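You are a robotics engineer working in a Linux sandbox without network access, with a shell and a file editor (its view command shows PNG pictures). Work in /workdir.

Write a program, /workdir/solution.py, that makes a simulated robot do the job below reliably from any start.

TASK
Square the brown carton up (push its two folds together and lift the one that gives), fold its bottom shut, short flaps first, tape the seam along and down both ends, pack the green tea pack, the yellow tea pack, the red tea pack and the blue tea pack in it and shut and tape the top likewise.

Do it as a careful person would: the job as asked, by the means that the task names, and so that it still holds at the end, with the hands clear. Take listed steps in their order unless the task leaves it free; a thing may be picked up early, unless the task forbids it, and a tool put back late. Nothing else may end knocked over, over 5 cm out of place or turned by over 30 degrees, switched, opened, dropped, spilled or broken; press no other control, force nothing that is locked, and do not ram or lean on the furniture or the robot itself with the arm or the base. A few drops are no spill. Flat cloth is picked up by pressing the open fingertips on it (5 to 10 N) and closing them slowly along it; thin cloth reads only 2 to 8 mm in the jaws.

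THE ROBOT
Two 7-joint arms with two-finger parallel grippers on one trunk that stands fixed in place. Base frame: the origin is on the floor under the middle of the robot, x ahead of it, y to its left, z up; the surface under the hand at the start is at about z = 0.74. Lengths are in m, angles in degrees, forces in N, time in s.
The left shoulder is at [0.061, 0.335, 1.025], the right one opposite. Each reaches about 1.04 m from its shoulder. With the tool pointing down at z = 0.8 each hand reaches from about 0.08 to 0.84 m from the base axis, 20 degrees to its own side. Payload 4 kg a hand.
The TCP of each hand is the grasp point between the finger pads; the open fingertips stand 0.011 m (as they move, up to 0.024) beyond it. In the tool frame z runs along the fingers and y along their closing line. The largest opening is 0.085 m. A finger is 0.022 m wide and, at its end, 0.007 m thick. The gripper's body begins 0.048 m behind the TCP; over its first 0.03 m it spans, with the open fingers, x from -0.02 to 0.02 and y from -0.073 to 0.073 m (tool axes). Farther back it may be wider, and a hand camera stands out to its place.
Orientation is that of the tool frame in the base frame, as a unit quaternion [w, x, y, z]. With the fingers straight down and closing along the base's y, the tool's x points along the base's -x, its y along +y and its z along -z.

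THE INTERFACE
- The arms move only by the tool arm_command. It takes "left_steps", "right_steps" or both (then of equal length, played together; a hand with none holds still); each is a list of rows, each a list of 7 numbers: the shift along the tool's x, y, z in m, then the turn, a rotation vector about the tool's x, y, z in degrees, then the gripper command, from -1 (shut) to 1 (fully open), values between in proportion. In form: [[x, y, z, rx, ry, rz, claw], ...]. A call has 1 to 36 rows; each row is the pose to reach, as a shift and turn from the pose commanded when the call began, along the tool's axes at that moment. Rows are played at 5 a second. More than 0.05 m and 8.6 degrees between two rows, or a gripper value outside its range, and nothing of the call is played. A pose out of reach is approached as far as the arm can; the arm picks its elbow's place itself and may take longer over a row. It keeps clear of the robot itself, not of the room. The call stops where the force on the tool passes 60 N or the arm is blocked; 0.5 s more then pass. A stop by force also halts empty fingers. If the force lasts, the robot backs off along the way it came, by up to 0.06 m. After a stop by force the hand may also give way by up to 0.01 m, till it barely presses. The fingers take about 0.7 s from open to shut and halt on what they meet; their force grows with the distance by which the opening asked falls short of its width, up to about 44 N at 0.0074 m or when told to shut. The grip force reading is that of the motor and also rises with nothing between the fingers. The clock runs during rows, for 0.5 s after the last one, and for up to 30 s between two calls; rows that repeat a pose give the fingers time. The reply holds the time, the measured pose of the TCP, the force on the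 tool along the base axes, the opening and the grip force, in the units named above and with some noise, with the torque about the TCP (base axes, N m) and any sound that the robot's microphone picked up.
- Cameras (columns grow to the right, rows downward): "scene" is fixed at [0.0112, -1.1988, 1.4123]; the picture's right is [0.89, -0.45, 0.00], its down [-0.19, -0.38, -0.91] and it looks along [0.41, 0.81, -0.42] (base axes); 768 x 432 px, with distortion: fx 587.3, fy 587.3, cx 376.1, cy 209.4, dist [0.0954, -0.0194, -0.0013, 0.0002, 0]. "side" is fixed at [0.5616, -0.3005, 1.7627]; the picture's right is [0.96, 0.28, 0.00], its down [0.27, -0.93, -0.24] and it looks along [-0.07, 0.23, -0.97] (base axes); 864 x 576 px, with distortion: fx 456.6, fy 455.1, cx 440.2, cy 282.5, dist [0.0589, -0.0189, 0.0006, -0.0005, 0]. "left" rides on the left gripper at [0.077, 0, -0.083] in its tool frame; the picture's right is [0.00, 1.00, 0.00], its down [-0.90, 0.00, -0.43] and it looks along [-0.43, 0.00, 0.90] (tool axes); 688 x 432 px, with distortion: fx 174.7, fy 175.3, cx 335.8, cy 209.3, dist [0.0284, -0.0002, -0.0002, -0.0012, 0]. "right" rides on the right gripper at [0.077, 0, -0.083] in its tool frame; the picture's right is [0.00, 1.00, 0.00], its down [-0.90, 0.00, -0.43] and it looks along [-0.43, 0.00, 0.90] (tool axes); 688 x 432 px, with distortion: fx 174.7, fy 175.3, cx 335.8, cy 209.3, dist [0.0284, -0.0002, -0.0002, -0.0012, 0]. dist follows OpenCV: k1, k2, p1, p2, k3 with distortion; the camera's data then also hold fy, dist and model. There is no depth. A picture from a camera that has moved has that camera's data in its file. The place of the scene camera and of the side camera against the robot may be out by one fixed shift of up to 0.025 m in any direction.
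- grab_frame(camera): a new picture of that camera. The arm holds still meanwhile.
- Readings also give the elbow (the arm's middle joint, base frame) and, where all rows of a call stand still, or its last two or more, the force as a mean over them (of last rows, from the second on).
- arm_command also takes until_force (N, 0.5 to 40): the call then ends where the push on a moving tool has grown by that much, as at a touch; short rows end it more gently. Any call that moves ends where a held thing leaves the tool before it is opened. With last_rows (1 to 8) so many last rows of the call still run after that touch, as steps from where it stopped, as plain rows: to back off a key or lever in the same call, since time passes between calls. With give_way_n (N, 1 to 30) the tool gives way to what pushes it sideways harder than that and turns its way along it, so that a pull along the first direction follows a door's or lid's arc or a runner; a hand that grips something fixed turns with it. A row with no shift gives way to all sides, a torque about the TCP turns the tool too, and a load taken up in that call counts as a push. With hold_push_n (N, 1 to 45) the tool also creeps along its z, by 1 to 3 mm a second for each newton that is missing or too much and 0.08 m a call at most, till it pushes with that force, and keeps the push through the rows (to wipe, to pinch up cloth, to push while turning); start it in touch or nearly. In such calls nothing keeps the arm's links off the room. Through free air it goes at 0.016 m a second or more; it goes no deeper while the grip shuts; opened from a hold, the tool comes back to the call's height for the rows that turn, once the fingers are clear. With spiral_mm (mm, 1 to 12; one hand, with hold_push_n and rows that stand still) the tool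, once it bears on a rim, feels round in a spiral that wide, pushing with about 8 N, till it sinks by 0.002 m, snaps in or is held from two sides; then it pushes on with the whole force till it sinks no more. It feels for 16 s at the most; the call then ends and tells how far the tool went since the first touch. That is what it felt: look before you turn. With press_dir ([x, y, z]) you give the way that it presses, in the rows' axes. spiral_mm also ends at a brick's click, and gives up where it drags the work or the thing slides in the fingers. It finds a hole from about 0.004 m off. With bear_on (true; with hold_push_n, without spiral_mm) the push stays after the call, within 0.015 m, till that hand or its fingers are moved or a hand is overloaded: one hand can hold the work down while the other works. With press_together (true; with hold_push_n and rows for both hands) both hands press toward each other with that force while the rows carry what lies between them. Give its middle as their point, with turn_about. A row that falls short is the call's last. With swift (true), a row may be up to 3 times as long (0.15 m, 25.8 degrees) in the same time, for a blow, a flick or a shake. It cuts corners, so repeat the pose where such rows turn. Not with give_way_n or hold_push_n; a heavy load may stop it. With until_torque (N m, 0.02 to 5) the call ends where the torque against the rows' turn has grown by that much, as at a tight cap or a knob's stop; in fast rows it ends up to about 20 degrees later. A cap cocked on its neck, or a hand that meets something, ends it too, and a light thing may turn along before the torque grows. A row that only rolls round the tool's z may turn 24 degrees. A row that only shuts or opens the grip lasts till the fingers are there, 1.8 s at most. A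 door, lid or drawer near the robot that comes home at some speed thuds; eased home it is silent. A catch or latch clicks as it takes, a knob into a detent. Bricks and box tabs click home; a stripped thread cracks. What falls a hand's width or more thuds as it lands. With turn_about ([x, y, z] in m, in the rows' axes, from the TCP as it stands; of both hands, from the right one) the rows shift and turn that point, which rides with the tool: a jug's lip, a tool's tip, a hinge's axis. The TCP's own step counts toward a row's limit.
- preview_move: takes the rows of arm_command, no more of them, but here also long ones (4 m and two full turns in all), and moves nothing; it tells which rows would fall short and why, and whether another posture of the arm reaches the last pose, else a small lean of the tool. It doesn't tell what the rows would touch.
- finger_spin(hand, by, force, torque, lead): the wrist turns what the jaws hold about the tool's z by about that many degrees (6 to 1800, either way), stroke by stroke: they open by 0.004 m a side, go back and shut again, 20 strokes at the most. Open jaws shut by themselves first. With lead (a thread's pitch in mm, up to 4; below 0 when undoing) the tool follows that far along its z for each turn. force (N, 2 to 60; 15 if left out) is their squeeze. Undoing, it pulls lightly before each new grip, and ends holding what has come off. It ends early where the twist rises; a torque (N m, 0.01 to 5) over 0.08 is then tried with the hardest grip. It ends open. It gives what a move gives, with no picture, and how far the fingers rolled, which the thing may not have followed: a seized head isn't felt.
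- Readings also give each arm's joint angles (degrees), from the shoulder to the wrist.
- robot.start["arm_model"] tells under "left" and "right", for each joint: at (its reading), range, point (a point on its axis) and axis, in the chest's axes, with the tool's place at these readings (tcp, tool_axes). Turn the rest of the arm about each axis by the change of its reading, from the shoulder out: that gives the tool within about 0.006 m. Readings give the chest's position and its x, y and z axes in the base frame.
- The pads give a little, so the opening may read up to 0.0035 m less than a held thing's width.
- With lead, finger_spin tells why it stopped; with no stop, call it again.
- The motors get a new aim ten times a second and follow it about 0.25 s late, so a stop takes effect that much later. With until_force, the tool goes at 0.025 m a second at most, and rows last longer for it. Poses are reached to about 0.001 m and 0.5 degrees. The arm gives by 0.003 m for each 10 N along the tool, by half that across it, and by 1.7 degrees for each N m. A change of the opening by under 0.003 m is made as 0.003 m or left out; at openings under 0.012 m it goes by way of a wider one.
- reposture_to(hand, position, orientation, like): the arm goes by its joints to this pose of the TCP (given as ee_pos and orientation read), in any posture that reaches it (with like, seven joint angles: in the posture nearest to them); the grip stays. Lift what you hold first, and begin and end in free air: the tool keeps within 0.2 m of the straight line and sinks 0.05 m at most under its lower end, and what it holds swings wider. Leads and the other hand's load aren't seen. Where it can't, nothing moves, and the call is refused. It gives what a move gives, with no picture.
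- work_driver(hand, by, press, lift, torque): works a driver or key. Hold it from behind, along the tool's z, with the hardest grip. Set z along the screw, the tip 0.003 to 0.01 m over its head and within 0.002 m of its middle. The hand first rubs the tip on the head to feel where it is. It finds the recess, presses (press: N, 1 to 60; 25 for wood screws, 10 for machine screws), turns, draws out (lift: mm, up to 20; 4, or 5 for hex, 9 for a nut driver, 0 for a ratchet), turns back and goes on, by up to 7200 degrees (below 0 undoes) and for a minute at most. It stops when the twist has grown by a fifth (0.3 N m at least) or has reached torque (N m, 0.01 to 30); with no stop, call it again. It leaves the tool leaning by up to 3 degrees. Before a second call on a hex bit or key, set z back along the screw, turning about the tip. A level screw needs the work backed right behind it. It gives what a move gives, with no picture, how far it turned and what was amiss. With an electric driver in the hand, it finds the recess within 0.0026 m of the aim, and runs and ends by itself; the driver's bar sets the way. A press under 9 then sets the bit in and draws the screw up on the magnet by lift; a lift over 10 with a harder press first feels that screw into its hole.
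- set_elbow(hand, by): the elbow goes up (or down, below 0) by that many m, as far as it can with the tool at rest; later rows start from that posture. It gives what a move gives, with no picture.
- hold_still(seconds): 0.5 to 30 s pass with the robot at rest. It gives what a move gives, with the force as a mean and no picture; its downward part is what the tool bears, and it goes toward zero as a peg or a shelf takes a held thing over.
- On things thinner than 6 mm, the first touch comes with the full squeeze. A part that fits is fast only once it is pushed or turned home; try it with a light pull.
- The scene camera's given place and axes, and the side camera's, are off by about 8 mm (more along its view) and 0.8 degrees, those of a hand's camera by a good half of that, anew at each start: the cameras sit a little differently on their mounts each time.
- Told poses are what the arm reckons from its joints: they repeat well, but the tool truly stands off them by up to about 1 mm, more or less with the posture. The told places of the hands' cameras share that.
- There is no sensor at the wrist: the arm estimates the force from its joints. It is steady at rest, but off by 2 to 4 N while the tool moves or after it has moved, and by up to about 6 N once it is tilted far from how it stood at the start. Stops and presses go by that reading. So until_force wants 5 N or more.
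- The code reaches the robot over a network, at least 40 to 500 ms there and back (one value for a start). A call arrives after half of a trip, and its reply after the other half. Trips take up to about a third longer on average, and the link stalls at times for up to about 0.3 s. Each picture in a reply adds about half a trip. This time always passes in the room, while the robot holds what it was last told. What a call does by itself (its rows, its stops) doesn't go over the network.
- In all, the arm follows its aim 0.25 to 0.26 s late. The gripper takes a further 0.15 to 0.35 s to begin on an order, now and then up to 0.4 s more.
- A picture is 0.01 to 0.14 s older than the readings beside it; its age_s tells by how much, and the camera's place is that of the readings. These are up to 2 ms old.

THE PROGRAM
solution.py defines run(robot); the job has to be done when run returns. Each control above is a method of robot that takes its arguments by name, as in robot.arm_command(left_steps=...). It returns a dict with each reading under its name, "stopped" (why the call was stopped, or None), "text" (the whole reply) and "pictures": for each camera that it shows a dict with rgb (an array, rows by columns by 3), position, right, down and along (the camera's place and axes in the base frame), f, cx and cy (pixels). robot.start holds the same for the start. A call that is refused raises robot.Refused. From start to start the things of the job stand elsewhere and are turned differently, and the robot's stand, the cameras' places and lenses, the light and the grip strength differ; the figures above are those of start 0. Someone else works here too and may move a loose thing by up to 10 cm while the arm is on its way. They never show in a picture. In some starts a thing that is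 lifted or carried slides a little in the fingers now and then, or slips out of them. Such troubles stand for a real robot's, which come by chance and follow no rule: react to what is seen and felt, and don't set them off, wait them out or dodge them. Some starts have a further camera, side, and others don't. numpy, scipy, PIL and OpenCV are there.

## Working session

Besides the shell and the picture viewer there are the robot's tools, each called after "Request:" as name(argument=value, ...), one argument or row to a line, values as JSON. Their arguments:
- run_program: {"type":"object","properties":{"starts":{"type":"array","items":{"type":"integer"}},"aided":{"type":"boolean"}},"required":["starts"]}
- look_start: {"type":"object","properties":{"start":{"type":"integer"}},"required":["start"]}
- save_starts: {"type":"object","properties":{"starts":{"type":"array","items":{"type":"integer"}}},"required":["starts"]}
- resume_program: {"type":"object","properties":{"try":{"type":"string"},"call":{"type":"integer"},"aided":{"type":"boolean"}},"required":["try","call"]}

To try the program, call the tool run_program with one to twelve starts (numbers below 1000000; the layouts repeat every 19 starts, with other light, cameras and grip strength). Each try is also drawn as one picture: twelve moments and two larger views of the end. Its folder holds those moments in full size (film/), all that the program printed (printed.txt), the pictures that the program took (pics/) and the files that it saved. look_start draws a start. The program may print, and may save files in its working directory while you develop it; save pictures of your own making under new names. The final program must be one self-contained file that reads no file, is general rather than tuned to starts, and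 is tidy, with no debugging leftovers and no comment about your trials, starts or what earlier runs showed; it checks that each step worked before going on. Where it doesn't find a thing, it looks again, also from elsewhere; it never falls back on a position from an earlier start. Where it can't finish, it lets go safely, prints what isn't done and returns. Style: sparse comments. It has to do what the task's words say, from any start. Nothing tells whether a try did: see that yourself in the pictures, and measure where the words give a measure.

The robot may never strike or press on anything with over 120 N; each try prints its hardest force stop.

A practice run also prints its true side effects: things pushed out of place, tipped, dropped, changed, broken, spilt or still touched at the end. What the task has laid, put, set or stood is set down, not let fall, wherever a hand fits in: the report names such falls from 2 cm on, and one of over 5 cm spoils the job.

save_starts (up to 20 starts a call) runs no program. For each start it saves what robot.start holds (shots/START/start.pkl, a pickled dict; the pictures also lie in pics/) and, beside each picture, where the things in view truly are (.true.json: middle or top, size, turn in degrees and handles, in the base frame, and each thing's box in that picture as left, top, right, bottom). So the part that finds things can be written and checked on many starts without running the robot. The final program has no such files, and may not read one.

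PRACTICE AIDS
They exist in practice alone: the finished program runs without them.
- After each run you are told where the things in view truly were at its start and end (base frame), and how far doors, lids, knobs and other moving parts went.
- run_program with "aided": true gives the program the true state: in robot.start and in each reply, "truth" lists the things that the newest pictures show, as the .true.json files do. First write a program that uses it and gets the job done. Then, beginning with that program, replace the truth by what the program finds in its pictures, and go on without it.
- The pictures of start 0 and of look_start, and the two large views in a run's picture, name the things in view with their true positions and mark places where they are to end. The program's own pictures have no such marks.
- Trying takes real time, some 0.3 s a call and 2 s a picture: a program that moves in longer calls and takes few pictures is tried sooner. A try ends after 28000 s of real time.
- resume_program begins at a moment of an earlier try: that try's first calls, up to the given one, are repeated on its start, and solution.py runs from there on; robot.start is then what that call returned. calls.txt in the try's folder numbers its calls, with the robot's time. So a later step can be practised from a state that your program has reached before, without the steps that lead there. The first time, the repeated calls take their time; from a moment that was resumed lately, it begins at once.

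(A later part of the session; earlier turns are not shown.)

```bash
cd /workdir && cat src/folder.py src/taper.py
```

```text
def leaning(to, deg, camera=1):
    """Fingers down, the hand leaning toward `to`, with its camera on the upper side (1) or under (-1)."""
    return turn(np.cross(Z, to), deg) @ aim(-Z, -camera * unit(to))


def pushing(i, angle, height, rot, finger, half, along=0.0):
    """The tool pose whose fingertip, of half sizes `half`, holds flap i at that angle."""
    F = flap_frame(i, angle)
    out = CARD / 2 + np.abs(F[:3, 0] @ rot[:, :2]) @ half
    return tool_at(carry(F, (out, along, height)), rot, finger)


def front_wall(box):
    """The middle of the wall on which the carton lies, on the table."""
    return level(box.x, box.y, TABLE, box.yaw) @ pose((-WIDE / 2 * cosd(box.wall), 0, 0))


def opening(box):
    """Both hands' ways that push the folds together, lift the right one and let go."""
    C, ways = front_wall(box), {L: [], R: []}
    for a, over in ((2, -0.014), (2, 0.02), (5, 0.022), (8, 0.022), (12, 0.018), (18, 0.01), (30, 0.005), (40, 0.004)):
        slide, bulge = 0.13 * (1 - cosd(a)), CARD * sind(a)
        spots = {L: (slide - LONG / 2 - bulge + over, 0, 0.0015),
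                 R: (slide + LONG / 2 + WIDE * cosd(a) + 0.002 - over, 0, 0.002 + WIDE * (sind(a) - sind(2)))}
        for (h, s), lean in zip(SIDES, (7, -16)):
            ways[h].append(C @ tool_at(spots[h], leaning(s * X, lean), (0.011, 0, tip(0.075))))
    for h, away in ((L, (-0.012, 0, 0)), (R, (0.045, 0, -0.028))):
        ways[h].append(shifted(ways[h][-1], C[:3, :3] @ away))
    return ways


@functools.cache
def opening_balls():
    """The room that the carton and the hands take meanwhile."""
    card = itertools.product(np.linspace(-0.165, 0.195, 16), np.linspace(-0.118, 0.118, 11), [TABLE + 0.005], [0.005])
    return np.vstack([*card, *(hand_balls(way[i], 0.075) for way in opening(Box(0, 0, 0)).values() for i in (0, -1))])


class Folder(Bench):
    """The steps that shape the carton and move it."""

    def room_to_open(self, x, y, yaw):
        """How far each thing stays clear while the carton is opened at that place."""
        named = self.named("carton") | {"leaflet": self.room.leaflet()}
        back = inv(level(x, y, 0, yaw))
        return {name: clearance(opening_balls(), moved(back, solids)) for name, solids in named.items()}

    def flat_place(self):
        """Where to open the carton. A pack counts for less than other things, since it can be set aside."""
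        def cost(step):
            lacks = {name: max(0, 0.01 - room) for name, room in self.room_to_open(*usual + step).items()}
            return np.abs(step) @ (0.05, 0.05, 0.0002) + sum(min(lack, 0.01) if name in COLOURS else 3 * lack
                                                             for name, lack in lacks.items())
        y = self.room.packs - 0.225
        usual = vec(max(0.42, self.room.edge(y) + 0.135), y, -95)
        return dict(zip(("x", "y", "yaw"), usual + min(lattice((0.03, 0.06, 10), (0.015, 0.01, 5)), key=cost)))

    def laid_out(self):
        box, place = self.box, self.flat_place()
        if box.wall >= 6:
            return box.near(place, 0.08, 20)
        roomy = min(self.room_to_open(box.x, box.y, box.yaw).values()) > 0.002
        return box.near(place, 0.03, 10) if roomy else box.near(place, 0.01, 3)

    def lay_out(self):
        """Slides the flat carton to where both hands have room at its folds."""
        def plan():
            A, B = (self.box.but(wall=2, **changes).middle() for changes in ({}, place))
            return {h: [blend(A, B, t) @ tool_at((0.12 * s, 0, 0.004), leaning(s * X, 15), (0, 0, 0.016))
                        for t in np.linspace(0, 1, 6)] for h, s in SIDES}
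        place = self.flat_place()
        ways = self.approach(plan, {L: 0.075, R: 0.075})
        self.arms.move({h: shifted(w[0], 0.015 * Z) for h, w in ways.items()})
        self.arms.move({h: [shifted(T, -0.006 * Z) for T in w] for h, w in ways.items()}, 0.05, 20)
        self.expect(**place)
        self.rise()

    def open_up(self):
        """Pushes the folds together and lifts the right one, which gives."""
        ways = self.approach(lambda: opening(self.box), {L: 0.075, R: 0.075})
        self.arms.move({h: w[0] for h, w in ways.items()})
        self.arms.move({h: w[1:-1] for h, w in ways.items()}, 0.05)
        for h in (R, L):
            self.arms.move({h: ways[h][-1]}, 0.05)
        x, y, _ = carry(self.box.middle(), 0.03 * X)
        self.expect(x=x, y=y, wall=12)
        self.rise()

    def square_up(self):
        """Pushes the raised fold on past the square, since the card springs back."""
        def plan():
            C, first = front_wall(self.box), self.box.wall
            ways = {L: [], R: []}
            for a, off in [(first - 2, 0.016)] + [(a, 0) for a in np.linspace(first, 97, 18)]:
                slide = travel() * np.interp(a, (max(first, 25), max(first + 1, 85)), (0, 1))
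                x = slide - LONG / 2 - CARD * sind(a) + np.interp(a, (15, 50), (0.008, 0.004)) * (not off) - off
                lean = np.interp(a, (30, 90), (0, 50))
                x += min(0.022 * sind(lean) * cosd(a) / sind(a), 0.012)
                ways[L].append(C @ tool_at((x, 0, 0.003 + 0.022 * sind(lean)), leaning(-X, lean), (0.011, 0, tip(0.075))))
                ways[R].append(C @ on_top(slide + off, a, 0.002))
            return ways

        def travel():
            goal = self.box.but(**self.room.work_place()).middle()
            return np.clip((inv(front_wall(self.box)) @ goal)[0, 3] + 0.04, 0, 0.16)

        def on_top(slide, a, above):
            rot = turn(Y, np.interp(a, (95, 125), (20, -3))) @ aim(-Z, Y)
            spot = slide + LONG / 2 + WIDE * cosd(a) - 0.051, 0, 2 * CARD + WIDE * sind(a) + above
            return tool_at(spot, rot, (0, -0.025, tip(0.05)))
        ways = self.approach(plan, {L: 0.075, R: 0.05})
        C = front_wall(self.box)
        self.arms.move({h: w[0] for h, w in ways.items()})
        self.arms.move({h: w[1:] for h, w in ways.items()}, 0.06)
        self.arms.move({R: C @ on_top(travel(), 97, -0.004)}, 0.05)
        self.arms.move({L: [shifted(ways[L][-1], C[:3, :3] @ d) for d in (vec(-0.02, 0, 0.02), vec(-0.09, 0, 0.2))]})
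        self.arms.move({R: [C @ on_top(travel(), a, -0.004) for a in np.arange(100, 138, 2.5)]}, 0.05)
        self.arms.wait(8)
        self.arms.move({R: [C @ on_top(travel(), a, 0) for a in range(130, 84, -5)]}, 0.06)
        x, y, _ = carry(C, (travel(), 0, 0))
        self.expect(x=x, y=y, wall=90)
        self.rise()

    def squeeze(self, frames, half, holds):
        """Both hands' ways that press the walls at +-half along x and follow the frames."""
        ways = {}
        for h, s in SIDES:
            options = []
            for spot, tilt, lean, camera in holds[h]:
                rot = turn(X, lean) @ leaning(s * X, tilt, camera)
                steps = [(frames[0], 0.035), (frames[0], 0.012)] + [(F, -0.007) for F in frames] + [(frames[-1], 0.025)]
                options.append([F @ tool_at(spot + s * (half + CARD / 2 + out) * X, rot, (0.011 * camera, 0, tip(0.06)))
                                for F, out in steps])
            rooms = [clearance(np.vstack([hand_balls(T, 0.06) for T in way]), self.things("carton")) for way in options]
            ways[h] = options[self.easiest(h, options, [1000 * max(0, 0.004 - room) for room in rooms])]
        return ways

    def handle(self, plan, changes):
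        ways = self.approach(plan, {L: 0.06, R: 0.06})
        self.arms.move({h: w[:2] for h, w in ways.items()})
        self.arms.move({h: w[2] for h, w in ways.items()}, 0.03)
        self.expect(**changes)
        self.arms.move({h: w[3:-1] for h, w in ways.items()}, 0.08, 30)
        self.arms.move({h: w[-1] for h, w in ways.items()}, 0.04)
        self.rise()

    def roll(self):
        """Rolls the carton a quarter turn away from the robot."""
        changes = dict(self.room.work_place(), lying=not self.box.lying)
        if self.box.taped:
            changes.update(sealed=True, taped=False, flaps=UNFOLDED)

        def plan():
            A, B = self.box.middle(), self.box.but(**changes).middle()
            out, under = B[2, 3] - TABLE, A[2, 3] - TABLE
            frames = [A]
            for a in range(0, 91, 6):
                F = blend(A, B, a / 90) @ pose(rot=turn(X, -a))
                F[2, 3] = TABLE + under * cosd(a) + out * sind(a) + 0.01
                frames.append(F)
            frames.append(shifted(frames[-1], -0.009 * Z))
            spot = vec(0, -0.016, 0.022) if self.box.lying else vec(0, -0.02, 0.01)
            holds = [(spot, tilt, lean, 1) for tilt, lean in ((58, 50), (66, 50), (58, 35), (53, 58), (48, 50), (48, 58), (40, 52))]
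            return self.squeeze(frames, HALF[0], {L: holds, R: holds})
        self.handle(plan, changes)

    def swivel(self, place):
        """Turns the carton on the table by its long walls."""
        def plan():
            A, B = (b.middle() @ level(0, 0, 0, 90) for b in (self.box, self.box.but(**place)))
            lift = 0.005 * (not self.box.sealed) * Z
            frames = [A] + [shifted(blend(A, B, t), lift) for t in np.linspace(0, 1, 12)] + [B]
            return self.squeeze(frames, HALF[1], {L: [(0.015 * Z, 28, -22, 1)], R: [(0.015 * Z, 15, 5, -1)]})
        self.handle(plan, place)

    def turn_lengthwise(self):
        self.swivel(self.room.tape_place())

    def turn_crosswise(self):
        self.swivel(self.room.work_place())

    def fold(self):
        """Folds the short flaps, then the long ones over them."""
        arms = self.arms
        low, upright = leaning(-X, 65), aim(-Z, Y)

        def left(a):
            height = 0.036 / sind(max(a, 43))
            return self.box.middle() @ pushing(0, a, height, low, (0, 0, tip(0)), (0.011, 0.007), -0.02)

        def right(a):
            return self.box.middle() @ pushing(1, a, 0.056, upright, (0, 0.046, tip(OPEN)), (0.011, 0.0035), 0.02)

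        def pinch(a, back=0.0):
            turned = flap_frame(2, a) @ inv(flap_frame(2, 0))
            return self.box.middle() @ turned @ tool_at((-0.083, -HALF[1], HINGE[1] + 0.052), low, (0, 0, back))

        def far(a):
            height = np.interp(a, (20, 90), (0.056, 0.036))
            return self.box.middle() @ pushing(3, a, height, upright, (0, 0, tip(OPEN)), (0.011, 0))

        self.approach(lambda: {L: [left(-25), left(90), pinch(0, 0.06), pinch(0), pinch(66)],
                               R: [right(-25), right(90), far(-20), far(88)]}, {L: 0, R: OPEN})
        begun = self.box.flaps[2] * (self.box.flaps[2] > 6)
        if max(self.box.flaps[2:]) < 20:
            arms.move({L: left(-25), R: right(-25)})
            angles = [(a, min(a, 45)) for a in range(-15, 86, 10)] + [(90, a) for a in range(52, 93, 10)]
            arms.move({L: [left(a) for a, _ in angles], R: [right(a) for _, a in angles]}, 0.05)
            arms.move({L: left(90) @ pose((0.005, 0, -0.06))})
        arms.opening[L] = 0.035
        arms.move({L: [pinch(begun, 0.065), pinch(begun)]}, 0.1)
        arms.grip({L: 0})
        if not 0.0015 < arms.gap(L) < 0.006:
            raise Trouble("the fingers missed the long flap")
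        arms.move({L: [pinch(a) for a in (3, 6, 9, 12, *range(18, 67, 6)) if a > min(begun, 60)]})
        over = self.box.middle()[2, 3] + HINGE[1] + FLAP + 0.025
        arms.move({R: [raised(right(90), over), raised(far(-20), over), far(-20)]})
        arms.move({R: [far(a) for a in range(-12, 89, 10)]}, 0.05)
        arms.move({L: [pinch(a) for a in (59, 52, 45, 38)]})
        arms.grip({L: 0.028})
        arms.move({L: pinch(38, 0.06)}, 0.08)
        arms.move({R: [far(a) for a in (70, 55, 40, 25)]}, 0.08)
        self.expect(flaps=FOLDED)
        self.rise()


GUN_GRIP = pose((-0.183, 0.031, 0.004), turn(Y, -30) @ aim(-Z, X))
END, TOP = HALF[0] + CARD / 2 + ROLLER, LID + ROLLER

# The roller's x, y and z by the seam, whose x points away from the robot; the gun's lean; its push along x and z.
READY = (0.03, -0.13, 0.035, 25, 0, 0)
TO_FAR_END = [READY, (0.06, -0.11, 0.085, 15, 0, 0), (0.1, 0, 0.09, 10, 0, 0), (END + 0.015, 0, 0.08, 5, 0, 0),
              (END + 0.012, 0, 0.002, 0, 0, 0)]
UP_FAR_END = [(END, 0, 0.002, 0, -9.5, 0), (END, 0, 0.046, 0, -9.5, 0), (END + 0.004, 0, 0.048, 0, 0, 0),
              (END + 0.003, 0, TOP + 0.013, 0, 0, 0), (0.092, 0, TOP + 0.011, -2, 0, 0)]
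FAR_HALF = [(0.092, 0, TOP, -2, 0, -5), (0.045, 0, TOP, -6, 0, -5), (0, 0, TOP, -10, 0, -5)]
NEAR_HALF = [(-0.04, 0, TOP, 15, 0, -5), (-0.08, 0, TOP, 40, 0, -8), (-0.097, 0, TOP, 44, 0, -8),
             (-0.1, 0, TOP + 0.005, 46, 0, 0)]
TO_NEAR_END = [(-END - 0.007, 0, TOP + 0.003, 47, 0, 0), (-END - 0.006, 0, 0.044, 48, 0, 0)]
DOWN_NEAR_END = [(-END, 0, 0.042, 48, 10, 0), (-END, 0, -0.004, 48, 11.5, 0)]
CUT = [(-END, 0, -0.004, 25, 8, 0), (-END - 0.02, 0, 0.005, 28, 0, 0), (-END - 0.02, -0.13, 0.03, 25, 0, 0), READY]


def taping(row, grip, strength=30):
    """The tool pose for a row; the hand goes as far beyond it as the arm and jaws of that strength give."""
    *roller, lean, push_x, push_z = row
    T = pose(roller, turn(Y, -lean) @ np.column_stack([-Z, X, -Y])) @ grip
    force = vec(push_x, 0, push_z)
    shift, twist = (np.interp(strength, (21, 44), give) for give in ((0.00045, 0.00065), (5.3, 3.7)))
    return pose(T[:3, 3] + force * (shift, 0, 0.001), turn(Y, twist * np.cross(roller - T[:3, 3], force)[1]) @ T[:3, :3])


class Taper(Bench):
    """The steps with the tape gun."""

    gun_grip, strength = GUN_GRIP, 30

    def seam(self):
        return self.box.middle() @ level(0, 0, 0, 180)

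    def along_seam(self, rows):
        return [self.seam() @ taping(row, self.gun_grip, self.strength) for row in rows]

    def seek_gun(self):
        for shift in (0, -0.1):
            gun, score = sweep_gun(self.look_around(shift=shift), GUN_RESTS, self.things("gun"))
            if score > GUN_SEEN:
                self.gun = gun
                return
        raise Trouble("the tape gun is not to be seen")

    def find_gun(self):
        views, others = self.eyes.look(R), self.things("gun")
        gun, score = fit_gun(views, self.gun, others=others)
        if score < 1.5 * GUN_SEEN:
            gun, score = fit_gun(views, self.gun, 0.12, 30, others)
        self.gun = gun if score > GUN_SEEN else None
        if self.gun is None:
            raise Trouble("the tape gun is not where it was")

    def gun_way(self):
        """From where the gun lies to where it is held ready."""
        rest, ready = self.gun @ self.gun_grip, self.along_seam([READY])[0]
        lift = shifted(rest, 0.1 * Z)
        return [rest, lift, pose((0.38, ready[1, 3] - 0.06, TABLE + 0.22), blend(lift, ready, 0.6)[:3, :3]), ready]

    def take_gun(self, plan):
        """Grips the gun at the start of the way that `plan` gives."""
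        arms = self.arms
        for _ in range(4):
            before, way = self.gun, plan()
            back = way[0] @ pose(-0.12 * Z)
            arms.begin({R: [arms.above(R, back, self.high()), back] + way}, {R: 0.06})
            arms.move({R: back})
            self.find_gun()
            if off(before, self.gun) < 0.03:
                break
        way = plan()
        arms.move({R: [way[0] @ pose(-0.05 * Z), way[0]]}, 0.15)
        arms.grip({R: 0})
        if not 0.017 < arms.gap(R) < 0.036:
            raise Trouble("the fingers missed the tape gun")
        self.strength = arms.squeeze(R)
        return way

    def measure_gun(self):
        """Looks how the gun sits in the fingers; true if it is still there."""
        if self.arms.gap(R) < 0.012:
            return False
        views, tool = self.eyes.look(R), self.arms.at(R)
        gun = tool @ inv(self.gun_grip)
        for reach in ((0.01, 0.001, 0.005, 0, 4, 1), (0.12, 0, 0.02, 0, 50, 0)):
            M, score = search(views, gun_solids(gun), pose(tool[:3, 3], gun[:3, :3]), reach)
            if score > GUN_SEEN:
                self.gun_grip = inv(M @ gun) @ tool
                break
        return True

    def check_gun(self):
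        if not self.measure_gun():
            raise Trouble("the tape gun slipped out of the fingers")
        shift, angle = apart(self.gun_grip, GUN_GRIP)
        if shift > 0.016 or angle > 13:
            raise Trouble("the tape gun slid in the fingers")

    def lay_gun(self):
        arms = self.arms
        if self.measure_gun():
            rest, *way = self.gun_way()
            gun = arms.aim[R] @ inv(self.gun_grip)
            if (inv(self.seam()) @ gun)[1, 3] > -0.12:
                clear = shifted(arms.aim[R], max(0, self.high() - 0.06 - gun[2, 3]) * Z)
                arms.move({R: [clear, raised(way[-1], clear[2, 3])]}, slack=0.05)
            arms.move({R: way[::-1] + [shifted(rest, 0.04 * Z)]}, slack=0.05)
        if not self.measure_gun():
            self.gun = None
            return
        rest = self.gun @ self.gun_grip
        arms.move({R: shifted(rest, 0.01 * Z)})
        arms.move({R: shifted(rest, -0.003 * Z)}, until_force=7)
        arms.grip({R: 0.06})
        arms.move({R: rest @ pose(-0.08 * Z)})

    def stroke(self, rows, speed):
        way = [self.arms.aim[R]] + self.along_seam(rows)
        for i, T in enumerate(way[1:], 1):
            self.arms.move({R: T}, speed, 20)
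            if self.arms.gap(R) > 0.0285:
                self.arms.move({R: way[i - 1::-1]}, speed, 20)
                raise Trouble("the gun's roller caught")
            if self.arms.gap(R) < 0.012:
                raise Trouble("the tape gun slipped out of the fingers")

    def tape(self):
        """Runs one strip up the far end, along the seam and down the near end."""
        arms = self.arms

        def hold(z):
            return self.seam() @ tool_at((-0.07, 0, LID + z), leaning(-X, 12, -1), (0.011, 0, tip(0.075)))

        def brace(z, out=0.0):
            return self.seam() @ tool_at((0.02, 0.045 + out, LID + z), leaning(Y, 45), (-0.011, 0, tip(0.075)))

        def plan():
            strip = TO_FAR_END + UP_FAR_END + FAR_HALF + NEAR_HALF + TO_NEAR_END + DOWN_NEAR_END + CUT
            return self.gun_way() + self.along_seam(strip) + self.gun_way()[::-1]

        self.park(R)
        self.approach(lambda: {L: [hold(0), hold(0.05), brace(0.05, 0.06), brace(0)]}, {L: 0.075})
        arms.move({L: hold(0.06)})
        arms.move({L: hold(-0.018)}, 0.05)
        self.gun_grip = GUN_GRIP
        self.take_gun(plan)
        try:
            arms.move({R: self.gun_way()[1:]})
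            self.check_gun()
            arms.move({R: self.along_seam(TO_FAR_END)})
            self.check_gun()
            self.stroke(UP_FAR_END, 0.04)
            self.check_gun()
            self.stroke(FAR_HALF, 0.05)
            arms.move({L: hold(0.03)}, 0.06)
            arms.move({L: [shifted(hold(0.05), 0.14 * self.seam()[:3, 1]), brace(0.05, 0.1)]})
            self.stroke(NEAR_HALF, 0.05)
            arms.move({L: [brace(0.05), brace(0.01)]})
            arms.move({L: [brace(-0.015), shifted(brace(-0.015), -0.004 * self.seam()[:3, 0])]}, 0.04)
            self.check_gun()
            self.stroke(TO_NEAR_END + DOWN_NEAR_END, 0.035)
            arms.move({R: self.along_seam(CUT)}, 0.08, 20)
            self.expect(flaps=SHUT)
        except Trouble:
            arms.move({R: shifted(arms.aim[R], 0.02 * unit(arms.at(R)[:3, 3] - arms.aim[R][:3, 3] + 0.002 * Z))})
            raise
        finally:
            self.rise(L)
            self.lay_gun()
        self.rise(R)
        self.inspect()

    def inspect(self):
        B = self.box.middle()
        self.arms.begin({L: [B @ pose((-0.12, -0.05, LID + 0.09), aim((0, 0.3, -1), -X))],
                         R: [B @ pose((0.12, 0.05, LID + 0.09), aim((0, -0.2, -1), X))]}, {L: OPEN, R: OPEN})
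        views = self.eyes.look()
        self.rise()
        if not self.match_box(views, 0.15, 15) or self.box.flaps != SHUT:
            raise Trouble("the flaps did not stay shut")
        if not all(tape_shown(views, self.box)):
            raise Trouble("the tape did not stick all along")
        self.box = self.earlier = self.box.but(wall=90, taped=True)
```

```bash
cd /workdir && cat src/see.py dev/wrap.py; cat sm nt lg ed.py
```

```text
GUN_MIDDLE = pose((-0.165, 0.04, 0))
GUN_RESTS = [pose((0, 0, 0.029))]


def best_of(found):
    return max(found, key=lambda f: f[1], default=(None, 0))


def placed(box, M):
    x, y, _ = carry(M, (box.x, box.y, 0))
    return box.but(x=x, y=y, yaw=box.yaw + bearing(M[:, 0]))


def fit_box(views, box, reach=0.025, spin=10, others=()):
    M, score = search(views, box_solids(box), box.middle(), (reach, reach, 0, 0, 0, spin), others)
    return placed(box, M), score


def sweep_box(views, box, reach, spin, others=()):
    """Looks for the carton far and wide."""
    tiles = lattice(vec(*reach) - 0.05, (0.1, 0.1))
    return best_of(fit_box(views, box.but(x=box.x + x, y=box.y + y), 0.05, spin, others) for x, y in tiles)


def fit_flap(views, box, i, others):
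    def evidence(variant):
        solids = box_solids(variant)
        match = Match(views, [solids.pop(3 * i + 1)], [*solids, *others])
        return (match.score()[0] - 0.15) * math.sqrt(match.count) - 0.01 * abs(variant.flaps[i] - box.flaps[i])
    return max((box.but(flaps=(*box.flaps[:i], a, *box.flaps[i + 1:])) for a in range(-6, 91, 3)), key=evidence)


def fit_shape(views, box, others=()):
    """Refines the angles of the walls and of the flaps that are free."""
    if not box.sealed and not box.taped:
        for step in (3, 1):
            box = max((box.sheared(max(2, box.wall + step * k)) for k in range(-2, 3)),
                      key=lambda b: Match(views, box_solids(b), others).score(slack=step // 3)[0])
    if not box.lying and box.flaps != SHUT:
        for i in (2, 3, 0, 1):
            if i > 1 or max(box.flaps[2:]) < 20:
                box = fit_flap(views, box, i, others)
    return fit_box(views, box, 0.005, 2, others)


def tape_shown(views, box):
    """Whether the seam's middle is more orange than the card beside it, all along and down both ends."""
    F, solids, end = box.frame(), box_solids(box), HALF[0] + CARD / 2 + 0.001

    def warmth(view, x, z, ys):
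        pts = carry(F, [(x, s * y, z) for y in ys for s in (1, -1)])
        shown = view.shows(pts)
        for shape, T in solids:
            shown &= ~shape.hides(carry(inv(T), view.T[:3, 3]), carry(inv(T), pts))
        if shown.mean() < 0.5:
            return math.nan
        red, _, blue = np.median(view.sample(pts[shown]), 0) + 3.0
        return math.log(red / blue)

    track = [(x, LID + 0.001) for x in np.linspace(-0.092, 0.092, 10)]
    track += [(s * end, z) for s in (1, -1) for z in (0.008, 0.024, 0.04)]
    return [any(warmth(view, x, z, np.linspace(0.002, 0.014, 4)) - warmth(view, x, z, np.linspace(0.036, 0.058, 6)) > 0.18
                for view in views) for x, z in track]


def fit_pack(views, colour, T, reach=0.02, spin=45, others=()):
    M, score = search(views, pack_solids(colour, T), pose(T[:3, 3]), (reach, reach, 0, 0, 0, spin), others)
    return M @ T, score


def sweep_pack(views, colour, rests, others=()):
    return best_of(fit_pack(views, colour, resting(x, y, yaw, rest), 0.03, others=others)
                   for rest in rests for x, y, _ in spots(views, colour, 2 * extent(rest)[2], 5) for yaw in (0, 90))


def sweep_inside(views, colour, box, others):
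    """Looks for a pack on the carton's floor and on top of the packs in it."""
    return best_of(fit_pack(views, colour, resting(x, y, yaw, rest, TABLE + 2 * CARD + under), 0.045, others=others)
                   for x, y, _ in carry(box.middle(), (-0.035 * X, 0.035 * X))
                   for rest in RESTS for yaw in (0, 90) for under in (0, PACK[2]))


def or_tilted(views, colour, found, others):
    """What was found, or a pack that leans on something there if that fits clearly better."""
    T, score = found
    tilted, _ = best_of(fit_pack(views, colour, resting(*T[:2, 3], yaw, rest, TABLE + CARD), 0.025, others=others)
                        for rest in TILTS for yaw in (0, 90, 180, 270))
    choices = [(T, 1.25 * score)]
    for start in (T, tilted):
        M, score = search(views, pack_solids(colour, start), pose(start[:3, 3]), (0.004, 0.004, 0.015, 10, 10, 5), others)
        choices.append((M @ start, score))
    T, score = best_of(choices)
    return T, score / 1.25


def fit_gun(views, T, reach=0.02, spin=10, others=()):
    M, score = search(views, gun_solids(T), pose((T @ GUN_MIDDLE)[:3, 3]), (reach, reach, 0, 0, 0, spin), others)
    return M @ T, score


def sweep_gun(views, rests, others=()):
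    return best_of(fit_gun(views, level(*spot, yaw) @ rest @ inv(GUN_MIDDLE), 0.08, 45, others)
                   for spot in spots(views, "red", 0.045, 4) for yaw in (0, 90, 180, 270) for rest in rests)


# ---------------- development wrapper ----------------
import pickle, base64, builtins, traceback, time, sys
_log = open('log.txt', 'w', buffering=1)
def log(*a, **k):
    builtins.print(*a, **k, file=_log)
np.set_printoptions(precision=4, suppress=True, linewidth=170)

def true_box(truth, guess):
    t = {x["name"]: x for x in truth}
    walls = [x["now"] if "back" not in k else 180 - x["now"] for k, x in t.items() if k.endswith("wall")]
    if not walls:
        return None
    th = walls[0]
    u, n = vec(cosd(th), sind(th), 0), vec(sind(th), -cosd(th), 0)
    mid = {"front": -0.07 * u - Y * CARD / 2, "back": 0.07 * u + Y * CARD / 2, "left": -0.1 * X - n * CARD / 2, "right": 0.1 * X + n * CARD / 2}
    A, B, ang = [], [], {}
    for k, x in t.items():
        w = k.split()
        if k == "brown carton":
            A.append(mid["front"]); B.append(x["centre"])
        elif k.endswith("wall"):
            A.append(mid[w[2]]); B.append(x["centre"])
        elif k.endswith("flap"):
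            A.append(mid[w[2]] + Z * HINGE[w[2] not in (L, R)] * (-1 if w[3] == "top" else 1)); B.append(x["pivot"]); ang[w[2], w[3]] = x["now"]
    A, B = np.array(A), np.array(B)
    if len(A) < 4:
        return None
    rot = Rot.align_vectors(B - B.mean(0), A - A.mean(0))[0].as_matrix()
    T = pose(B.mean(0) - rot @ A.mean(0), rot)
    names = [(s, "top") for s in ("left", "right", "back", "front")] if guess.sealed else [(s, "bottom") for s in ("left", "right", "front", "back")]
    b = guess.but(x=T[0, 3], y=T[1, 3], yaw=guess.yaw + wrap(bearing(T[:3, 0]) - guess.yaw), wall=180 - th if guess.sealed else th, flaps=tuple(ang.get(k, f) for k, f in zip(names, guess.flaps)))
    b.off = apart(b.frame(), T @ pose(rot=turn(X, 180 * guess.sealed)))
    b.other = [v for k, v in ang.items() if k not in names]
    return b

def say_box(b):
    if b is None:
        return "-"
    s = "%.3f %.3f y%.1f w%.1f f[%s]" % (b.x, b.y, b.yaw, b.wall, " ".join("%.0f" % f for f in b.flaps))
    if hasattr(b, "off"):
        if b.off[0] > 0.002 or b.off[1] > 1.5:
            s += " off %.0fmm %.0fd" % (1000 * b.off[0], b.off[1])
        if any(abs(v - 90 * b.sealed) > 4 for v in b.other):
            s += " other %s" % np.round(b.other)
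    return s

class Spy:
    def __init__(self, robot, calls):
        self.robot, self.calls, self.start, self.Refused = robot, calls, dict(robot.start), robot.Refused
        self.truth, self.job, self.known, self.dropped = [], None, set(), set()
    def __getattr__(self, name):
        def call(**k):
            job = self.job
            if DEV.get("drop") and "right_steps" in k and [sys._getframe(i).f_code.co_name for i in (2, 3)] == ["begin", "stow"] and job.holds(R) and len(job.stowed) not in self.dropped:
                self.dropped.add(len(job.stowed))
                rows = k["right_steps"][:31]
                first = int(np.random.default_rng(self.calls + DEV["drop"]).uniform(0.45, 1) * len(rows)) - 1
                k["right_steps"] = rows[:first] + [r[:6] + [1.0] for r in rows[first:] + rows[-1:] * 2] + rows[-1:] * 3
                log("~ BUMP drop at", first, "of", len(rows))
            try:
                r = getattr(self.robot, name)(**k)
            except self.Refused as e:
                log("REFUSED", name, str(e)[:200], np.round(k.get("like", 0)), [np.degrees(self.job.arms.joints(h)).round() for h in (L, R)])
                raise
            self.calls += 1
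            if self.calls > DEV.get("stop", 9999):
                raise SystemError("stop")
            arms = self.job.arms
            f, where = sys._getframe(1), ""
            while f and not where:
                if f.f_locals.get("self") is self.job and f.f_code.co_name not in ("hover", "rise", "move", "stroke"):
                    where = "%s:%d" % (f.f_code.co_name, f.f_lineno - f.f_code.co_firstlineno)
                f = f.f_back
            if name == "grab_frame":
                self.truth = self.truth + (r.get("truth") or [])
                p = dict(r["pictures"][k["camera"]], truth=r.get("truth"), cam=k["camera"], step=self.step,
                         joints={h: arms.joints(h) for h in (L, R)}, hands={h: arms.at(h) for h in (L, R)}, gaps={h: arms.gap(h) for h in (L, R)},
                         guess=self.job.box and dataclasses.asdict(self.job.box), gun=self.job.gun, mount=self.job.eyes.mount.get(k["camera"]))
                pickle.dump(p, open("v%03d.pkl" % self.calls, "wb"))
                return r
            self.truth = []
            if name == "hold_still" and k["seconds"] < 1 and "heard" not in r["text"]:
                return r
            s = "%d [%.0f] %s" % (self.calls, r["clock"], where + ("" if name == "arm_command" else " " + name))
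            for h in (L, R):
                if h + "_steps" in k or k.get("hand") == h or name == "hold_still":
                    e = ""
                    if h + "_steps" in k:
                        e = 1000 * (np.array(r[h + "_ee_pos"]) - carry(arms.aim[h], k[h + "_steps"][-1][:3]))
                        e = "e%d,%d,%d " % tuple(e.round()) if np.abs(e).max() > 1.5 else ""
                    s += " %s:%sF%d,%d,%d g%.1f" % (h[0].upper(), e, *np.round(r[h + "_wrist_force"]), 1000 * r[h + "_finger_gap"])
                    s += " s%d" % r[h + "_grasp_force"] if sys._getframe(2).f_code.co_name == "grip" else ""
                    m = arms.chain[h].margin(np.radians(r[h + "_joint angles"]))
                    s += " m%d" % m if m < 6 else ""
                    s += " %s->%s" % (np.degrees(arms.joints(h)).astype(int), np.array(r[h + "_joint angles"]).astype(int)) if name == "reposture_to" else ""
            if r.get("truth") and self.job.box:
                s += " | " + say_box(true_box(r["truth"], self.job.box))
            for l in r["text"].split("\n"):
                if not l.startswith(("left_", "right_", "chest", "clock", "stops so")) and "allow a turn" not in l and l.strip():
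                    s += " >" + l[:130]
            log(s)
            now = {(t["name"][-4:].strip(), *np.round(t["centre"], 3).tolist(), round(t["yaw"])) for t in r.get("truth") or [] if t["name"].endswith(("pack", "gun", "leaflet")) and abs(t["centre"][2] - 0.787) > 0.002}
            for n in now:
                meant = {"pack": ("stow", "clear_way", "probe"), "gun": ("tape", "probe", "right_gun")}.get(n[0], ()) + ("survey",)
                known = [k for k in self.known if k[0] == n[0]]
                if self.step.split()[1] not in meant and known and not any(math.dist(n[1:4], k[1:4]) < 0.004 for k in known):
                    log("~ BUMP", n)
            self.known |= now
            return r
        return call

def true_gun(truth):
    for t in truth:
        if t["name"].endswith("tape gun"):
            return level(*t["centre"][:2], 0.769, t["yaw"]) @ pose((0.141, -0.05, 0))

def true_packs(truth):
    return list({tuple(t["centre"]): t for t in truth if t["name"].endswith("tea pack")}.values())

def pack_err(T):
    t = min(true_packs(SPY[0].truth), key=lambda q: math.dist(q["centre"], T[:3, 3]), default=None)
    return "" if t is None else "err %.1fmm %.1f" % (1000 * math.dist(t["centre"], T[:3, 3]), math.degrees(math.acos(min(1, abs(T[2, 2])))) - abs(wrap(t.get("tilt", 0), 180)))

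class Aided(Job):
    def attempt(self, step):
        spy = self.arms.robot
        pickle.dump(freeze(self), open("state%03d.pkl" % spy.calls, "wb"))
        spy.step = "%d %s" % (spy.steps, step.__name__)
        if spy.steps > DEV.get("last", 999) or DEV.get("until") and eval(DEV["until"], dict(job=self, box=self.box, step=step.__name__)):
            raise SystemError("last")
        spy.steps += 1
        log("==", spy.step, "call", spy.calls, "cpu %.0f" % time.process_time())
        def noted():
            try:
                step()
            except Trouble as t:
                log("!!", step.__name__, t)
                spy.troubles += 1
                if spy.troubles > DEV.get("troubles", 99):
                    raise SystemError("troubles")
                raise
        noted.__name__ = step.__name__
        Job.attempt(self, noted)
        if step == self.survey and self.room:
            log("~ room %.2f end %.2f foot %.2f packs %.3f" % (self.room.front[0, 3], self.room.end[1, 3], self.room.foot[0, 3], self.room.packs), "gun", self.gun is not None and (self.gun @ GUN_MIDDLE)[:2, 3].round(3), self.gun is not None and round(bearing(self.gun[:, 0])),
                *["%s %.2f,%.2f" % (c[0], *p[:2, 3]) for c, p in self.packs.items()])
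    def measure_gun(self):
        r = Job.measure_gun(self)
        log("~ held gun", r, "%.2f" % LAST[0], (1000 * (self.gun_grip - GUN_GRIP)[:3, 3]).round(1), np.degrees(rotvec((self.gun_grip @ inv(GUN_GRIP))[:3, :3])).round(1))
        return r
    def measure_pack(self, h, colour):
        grip = self.grip
        views = Job.measure_pack(self, h, colour)
        r = self.grip
        log("~ held pack", colour, "%.2f" % LAST[0], (1000 * (r - grip)[:3, 3]).round(1), np.degrees(rotvec((r @ inv(grip))[:3, :3])).round(1))
        return views
    def find_gun(self):
        Job.find_gun(self)
        t = true_gun(SPY[0].truth)
        log("~ gun %.2f" % LAST[0], "" if t is None else "err %.1fmm %.1f" % tuple(np.multiply(apart(t @ GUN_MIDDLE, self.gun @ GUN_MIDDLE), (1000, 1))))
    def find_pack(self, h, colour):
        T = Job.find_pack(self, h, colour)
        log("~ pack", colour, "%.2f" % LAST[0], pack_err(T))
        return T
    def seek_pack(self, colour):
        Job.seek_pack(self, colour)
        T = self.packs[colour]
        log("~ FOUND", colour, T[:3, 3].round(3), np.abs(T[2, :3]).round(2), "in" * bool(self.inside(T)), pack_err(T))
    def settle(self, colour):
        T = inv(self.box.middle()) @ self.packs[colour]
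        log("~ stowed %.2f" % LAST[0], (1000 * T[:3, 3]).round(), (1000 * extent(T)).round(), pack_err(self.packs[colour]).replace("err", "e"))
        Job.settle(self, colour)
    def follow_things(self, views):
        packs, gun = dict(self.packs), self.gun
        Job.follow_things(self, views)
        for c, p in packs.items():
            if self.packs[c] is not p:
                log("~ MOVED", c, p[:3, 3].round(3), self.packs[c][:3, 3].round(3), pack_err(self.packs[c]))
        if gun is not self.gun:
            log("~ MOVED gun", (gun @ GUN_MIDDLE)[:2, 3], (self.gun @ GUN_MIDDLE)[:2, 3])
    def easiest(self, h, ways, costs=None):
        i = Job.easiest(self, h, ways, costs)
        if costs and len(ways) > 1 and costs[i] > 0.5:
            log("~ easiest", h, i, "of", len(ways), "cost %.1f least %.1f" % (costs[i], min(costs)))
        return i

LAST, SPY = [0], [None]
def spied(name, after):
    plain = globals()[name]
    def f(*a, **k):
        r = plain(*a, **k)
        after(r, *a)
        return r
    globals()[name] = f
def note_box(r, views, *a):
    b, t = r[0], true_box(SPY[0].truth, r[0])
    E = None if t is None else inv(t.middle()) @ b.middle()
    log("~ box %.2f" % r[1], say_box(b), "LS"[b.sealed] if b.lying else "", "" if t is None else "err %.1f %.1f y%.1f w%.1f" % (*1000 * E[:2, 3], bearing(E[:, 0]), b.wall - t.wall))
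spied("search", lambda r, *a: LAST.__setitem__(0, r[1]))
spied("fit_shape", note_box)
spied("tape_shown", lambda r, *a: log("~ tape", "".join(".#"[x] for x in r)))
spied("sweep_pack", lambda r, v, c, *a: log("~ sweep", c, "%.2f" % r[1]))
spied("sweep_inside", lambda r, v, c, *a: log("~ inside", c, "%.2f" % r[1]))
spied("or_tilted", lambda r, v, c, *a: log("~ tilted", c, "%.2f" % r[1]))
spied("sweep_gun", lambda r, *a: log("~ sweep gun %.2f" % r[1]))

def plain(v):
    if dataclasses.is_dataclass(v) or isinstance(v, Room):
        return {"class": type(v).__name__, "vars": plain(vars(v))}
    return {k: plain(x) for k, x in v.items()} if isinstance(v, dict) else v
def alive(v):
    if isinstance(v, dict) and v.get("class") == "Pack":
        return resting(v["vars"]["x"], v["vars"]["y"], v["vars"]["yaw"])
    if isinstance(v, dict) and "class" in v:
        o = object.__new__(globals()[v["class"]]); vars(o).update(alive(v["vars"]))
        return o
    return {k: alive(x) for k, x in v.items()} if isinstance(v, dict) else v
def freeze(job):
    spy = job.arms.robot
    return dict(d=plain({k: v for k, v in vars(job).items() if k not in ("arms", "eyes")}), aim=job.arms.aim, opening=job.arms.opening,
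                mount=job.eyes.mount, model=spy.start["arm_model"], calls=spy.calls, steps=spy.steps)

def run(robot):
    state = pickle.loads(base64.b64decode(DEV["state"])) if DEV.get("state") else None
    spy = SPY[0] = Spy(robot, state["calls"] if state else 0)
    spy.steps, spy.troubles, spy.step = state["steps"] if state else 0, 0, "99 probe"
    if state:
        spy.start["arm_model"] = state["model"]
    job = spy.job = Aided(spy)
    if state:
        vars(job).update(alive(state["d"]))
        job.eyes.mount, job.arms.aim, job.arms.opening = state["mount"], state["aim"], state["opening"]
        if max(off(job.arms.at(h), T) for h, T in state["aim"].items()) > 0.02:
            return log("DIVERGED")
    try:
        if DEV.get("probe"):
            job.tries = 0
            probe(job)
        else:
            job.work()
            job.let_go()
        log("END", job.undone())
    except SystemError as e:
        log("STOP", e)
    except Exception:
        log("CRASH", traceback.format_exc()[-700:])
#!/usr/bin/env python3
"""./sm [run]: summary of a batch"""
import sys,glob,re,os
os.chdir('/workdir')
n='%03d'%int(sys.argv[1]) if sys.argv[1:] else sorted(glob.glob('runs/*'))[-1][5:8]
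for d in sorted(glob.glob(f'runs/{n}_*')):
    t=open(d+'/log.txt').read(); ls=t.split('\n')
    print(d,' '.join(l.split()[2].replace('turn_','')[:4] for l in ls if l.startswith('==')),'| repost',t.count('reposture_to'),'cpu',(re.findall(r'cpu (\d+)',t) or [0])[-1])
    f=lambda p:[float(x) for x in re.findall(p,t)] or [0]
    print('   min score box %.2f pack %.2f gun %.2f heldgun %.2f heldpack %.2f stowed %.2f sweep %.2f'%tuple(min(f(p)) for p in (r'~ box (\S+)',r'~ pack \w+ (\S+)',r'~ gun (\S+)',r'held gun True (\S+)',r'held pack \w+ (\S+)',r'stowed (\S+)',r'sweep \w+ (\S+)')),*re.findall(r'~ tape (\S+)',t))
    call=''
    for i,l in enumerate(ls):
        if l[:1].isdigit(): call=l.split()[0]
        m=re.search(r'err (-?[\d.]+)(?:mm)? (-?[\d.]+)',l); h=re.search(r'held.*?\[(.*?)\] \[(.*?)\]',l)
        if l.startswith(('!!','END','STOP','REFUSED','DIVERGED','~ room','~ MOVED','~ BUMP','~ FOUND')) or 'open_up' not in l and re.search(r'thud|passed its limit|blocked|out of reach|leant|F[-\d,]*[3-9]\d[, ]',l) or m and max(abs(float(x)) for x in m.groups())>3 or h and max(abs(float(x)) for x in ' '.join(h.groups()).split())>10:
            print('  ',call,re.sub(r'\| [^>]*','',l)[:170])
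        if l.startswith('CRASH'): print('\n'.join(ls[i:]))
#!/bin/bash
# notes only
cd /workdir; grep -vE '^[0-9]+ \[|^~ box' $(ls -d runs/0*$1 | tail -1)/log.txt | sed 's/^== [0-9]* /\n/; s/ call / @/; s/^~ //' | cut -c1-110 | tr '\n' ';' | sed 's/;;/\n/g'; echo
#!/usr/bin/env python3
"""./lg 46_start9 from_call to_call [width]"""
import sys,glob,re
d=glob.glob(f'/workdir/runs/0*{sys.argv[1]}')[0]; a,b=int(sys.argv[2]),int(sys.argv[3]); W=int((sys.argv[4:] or [165])[0]); call=0; last=''
for l in open(d+'/log.txt').read().split('\n'):
    if l[:1].isdigit(): call=int(l.split()[0])
    if a<=call<=min(b,a+90):
        m=re.search(r' \| [^>]*',l)
        if m:
            t=m.group().strip()
            if t==last: l=l.replace(m.group(),' ')
            last=t
        l=re.sub(r' w(89|90)\.\d f\[90 90 90 90\]','',l).replace('; the commanded pose is now the measured one','')
        l=re.sub(r'stopped in row (\d+) \((.)\w+ hand\): ',r'stop\1\2 ',l); l=re.sub(r'the force on the tool changed.*?(>|$)',r'touch\1',l); l=re.sub(r'the held thing left.*?(>|$)',r'left-tool\1',l)
        print(re.sub(r' \[\d+\]','',l,count=1)[:W])
def sub(f,a,b):
    p=f if '/' in f else f'/workdir/src/{f}.py'; s=open(p).read()
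    if s.count(a)!=1: return print('FAILED sub',f,s.count(a),repr(a[:70]))
    open(p,'w').write(s.replace(a,b))
def span(f,a,z,b):
    p=f if '/' in f else f'/workdir/src/{f}.py'; s=open(p).read()
    try: i=s.index(a); j=s.index(z,i+len(a)) if z else len(s)
    except ValueError:
        open('/workdir/tmp/failed_span.txt','a').write(b); return print('FAILED span',f,repr(a[:50]),repr(z[:50]))
    open(p,'w').write(s[:i]+b+s[j:])
```

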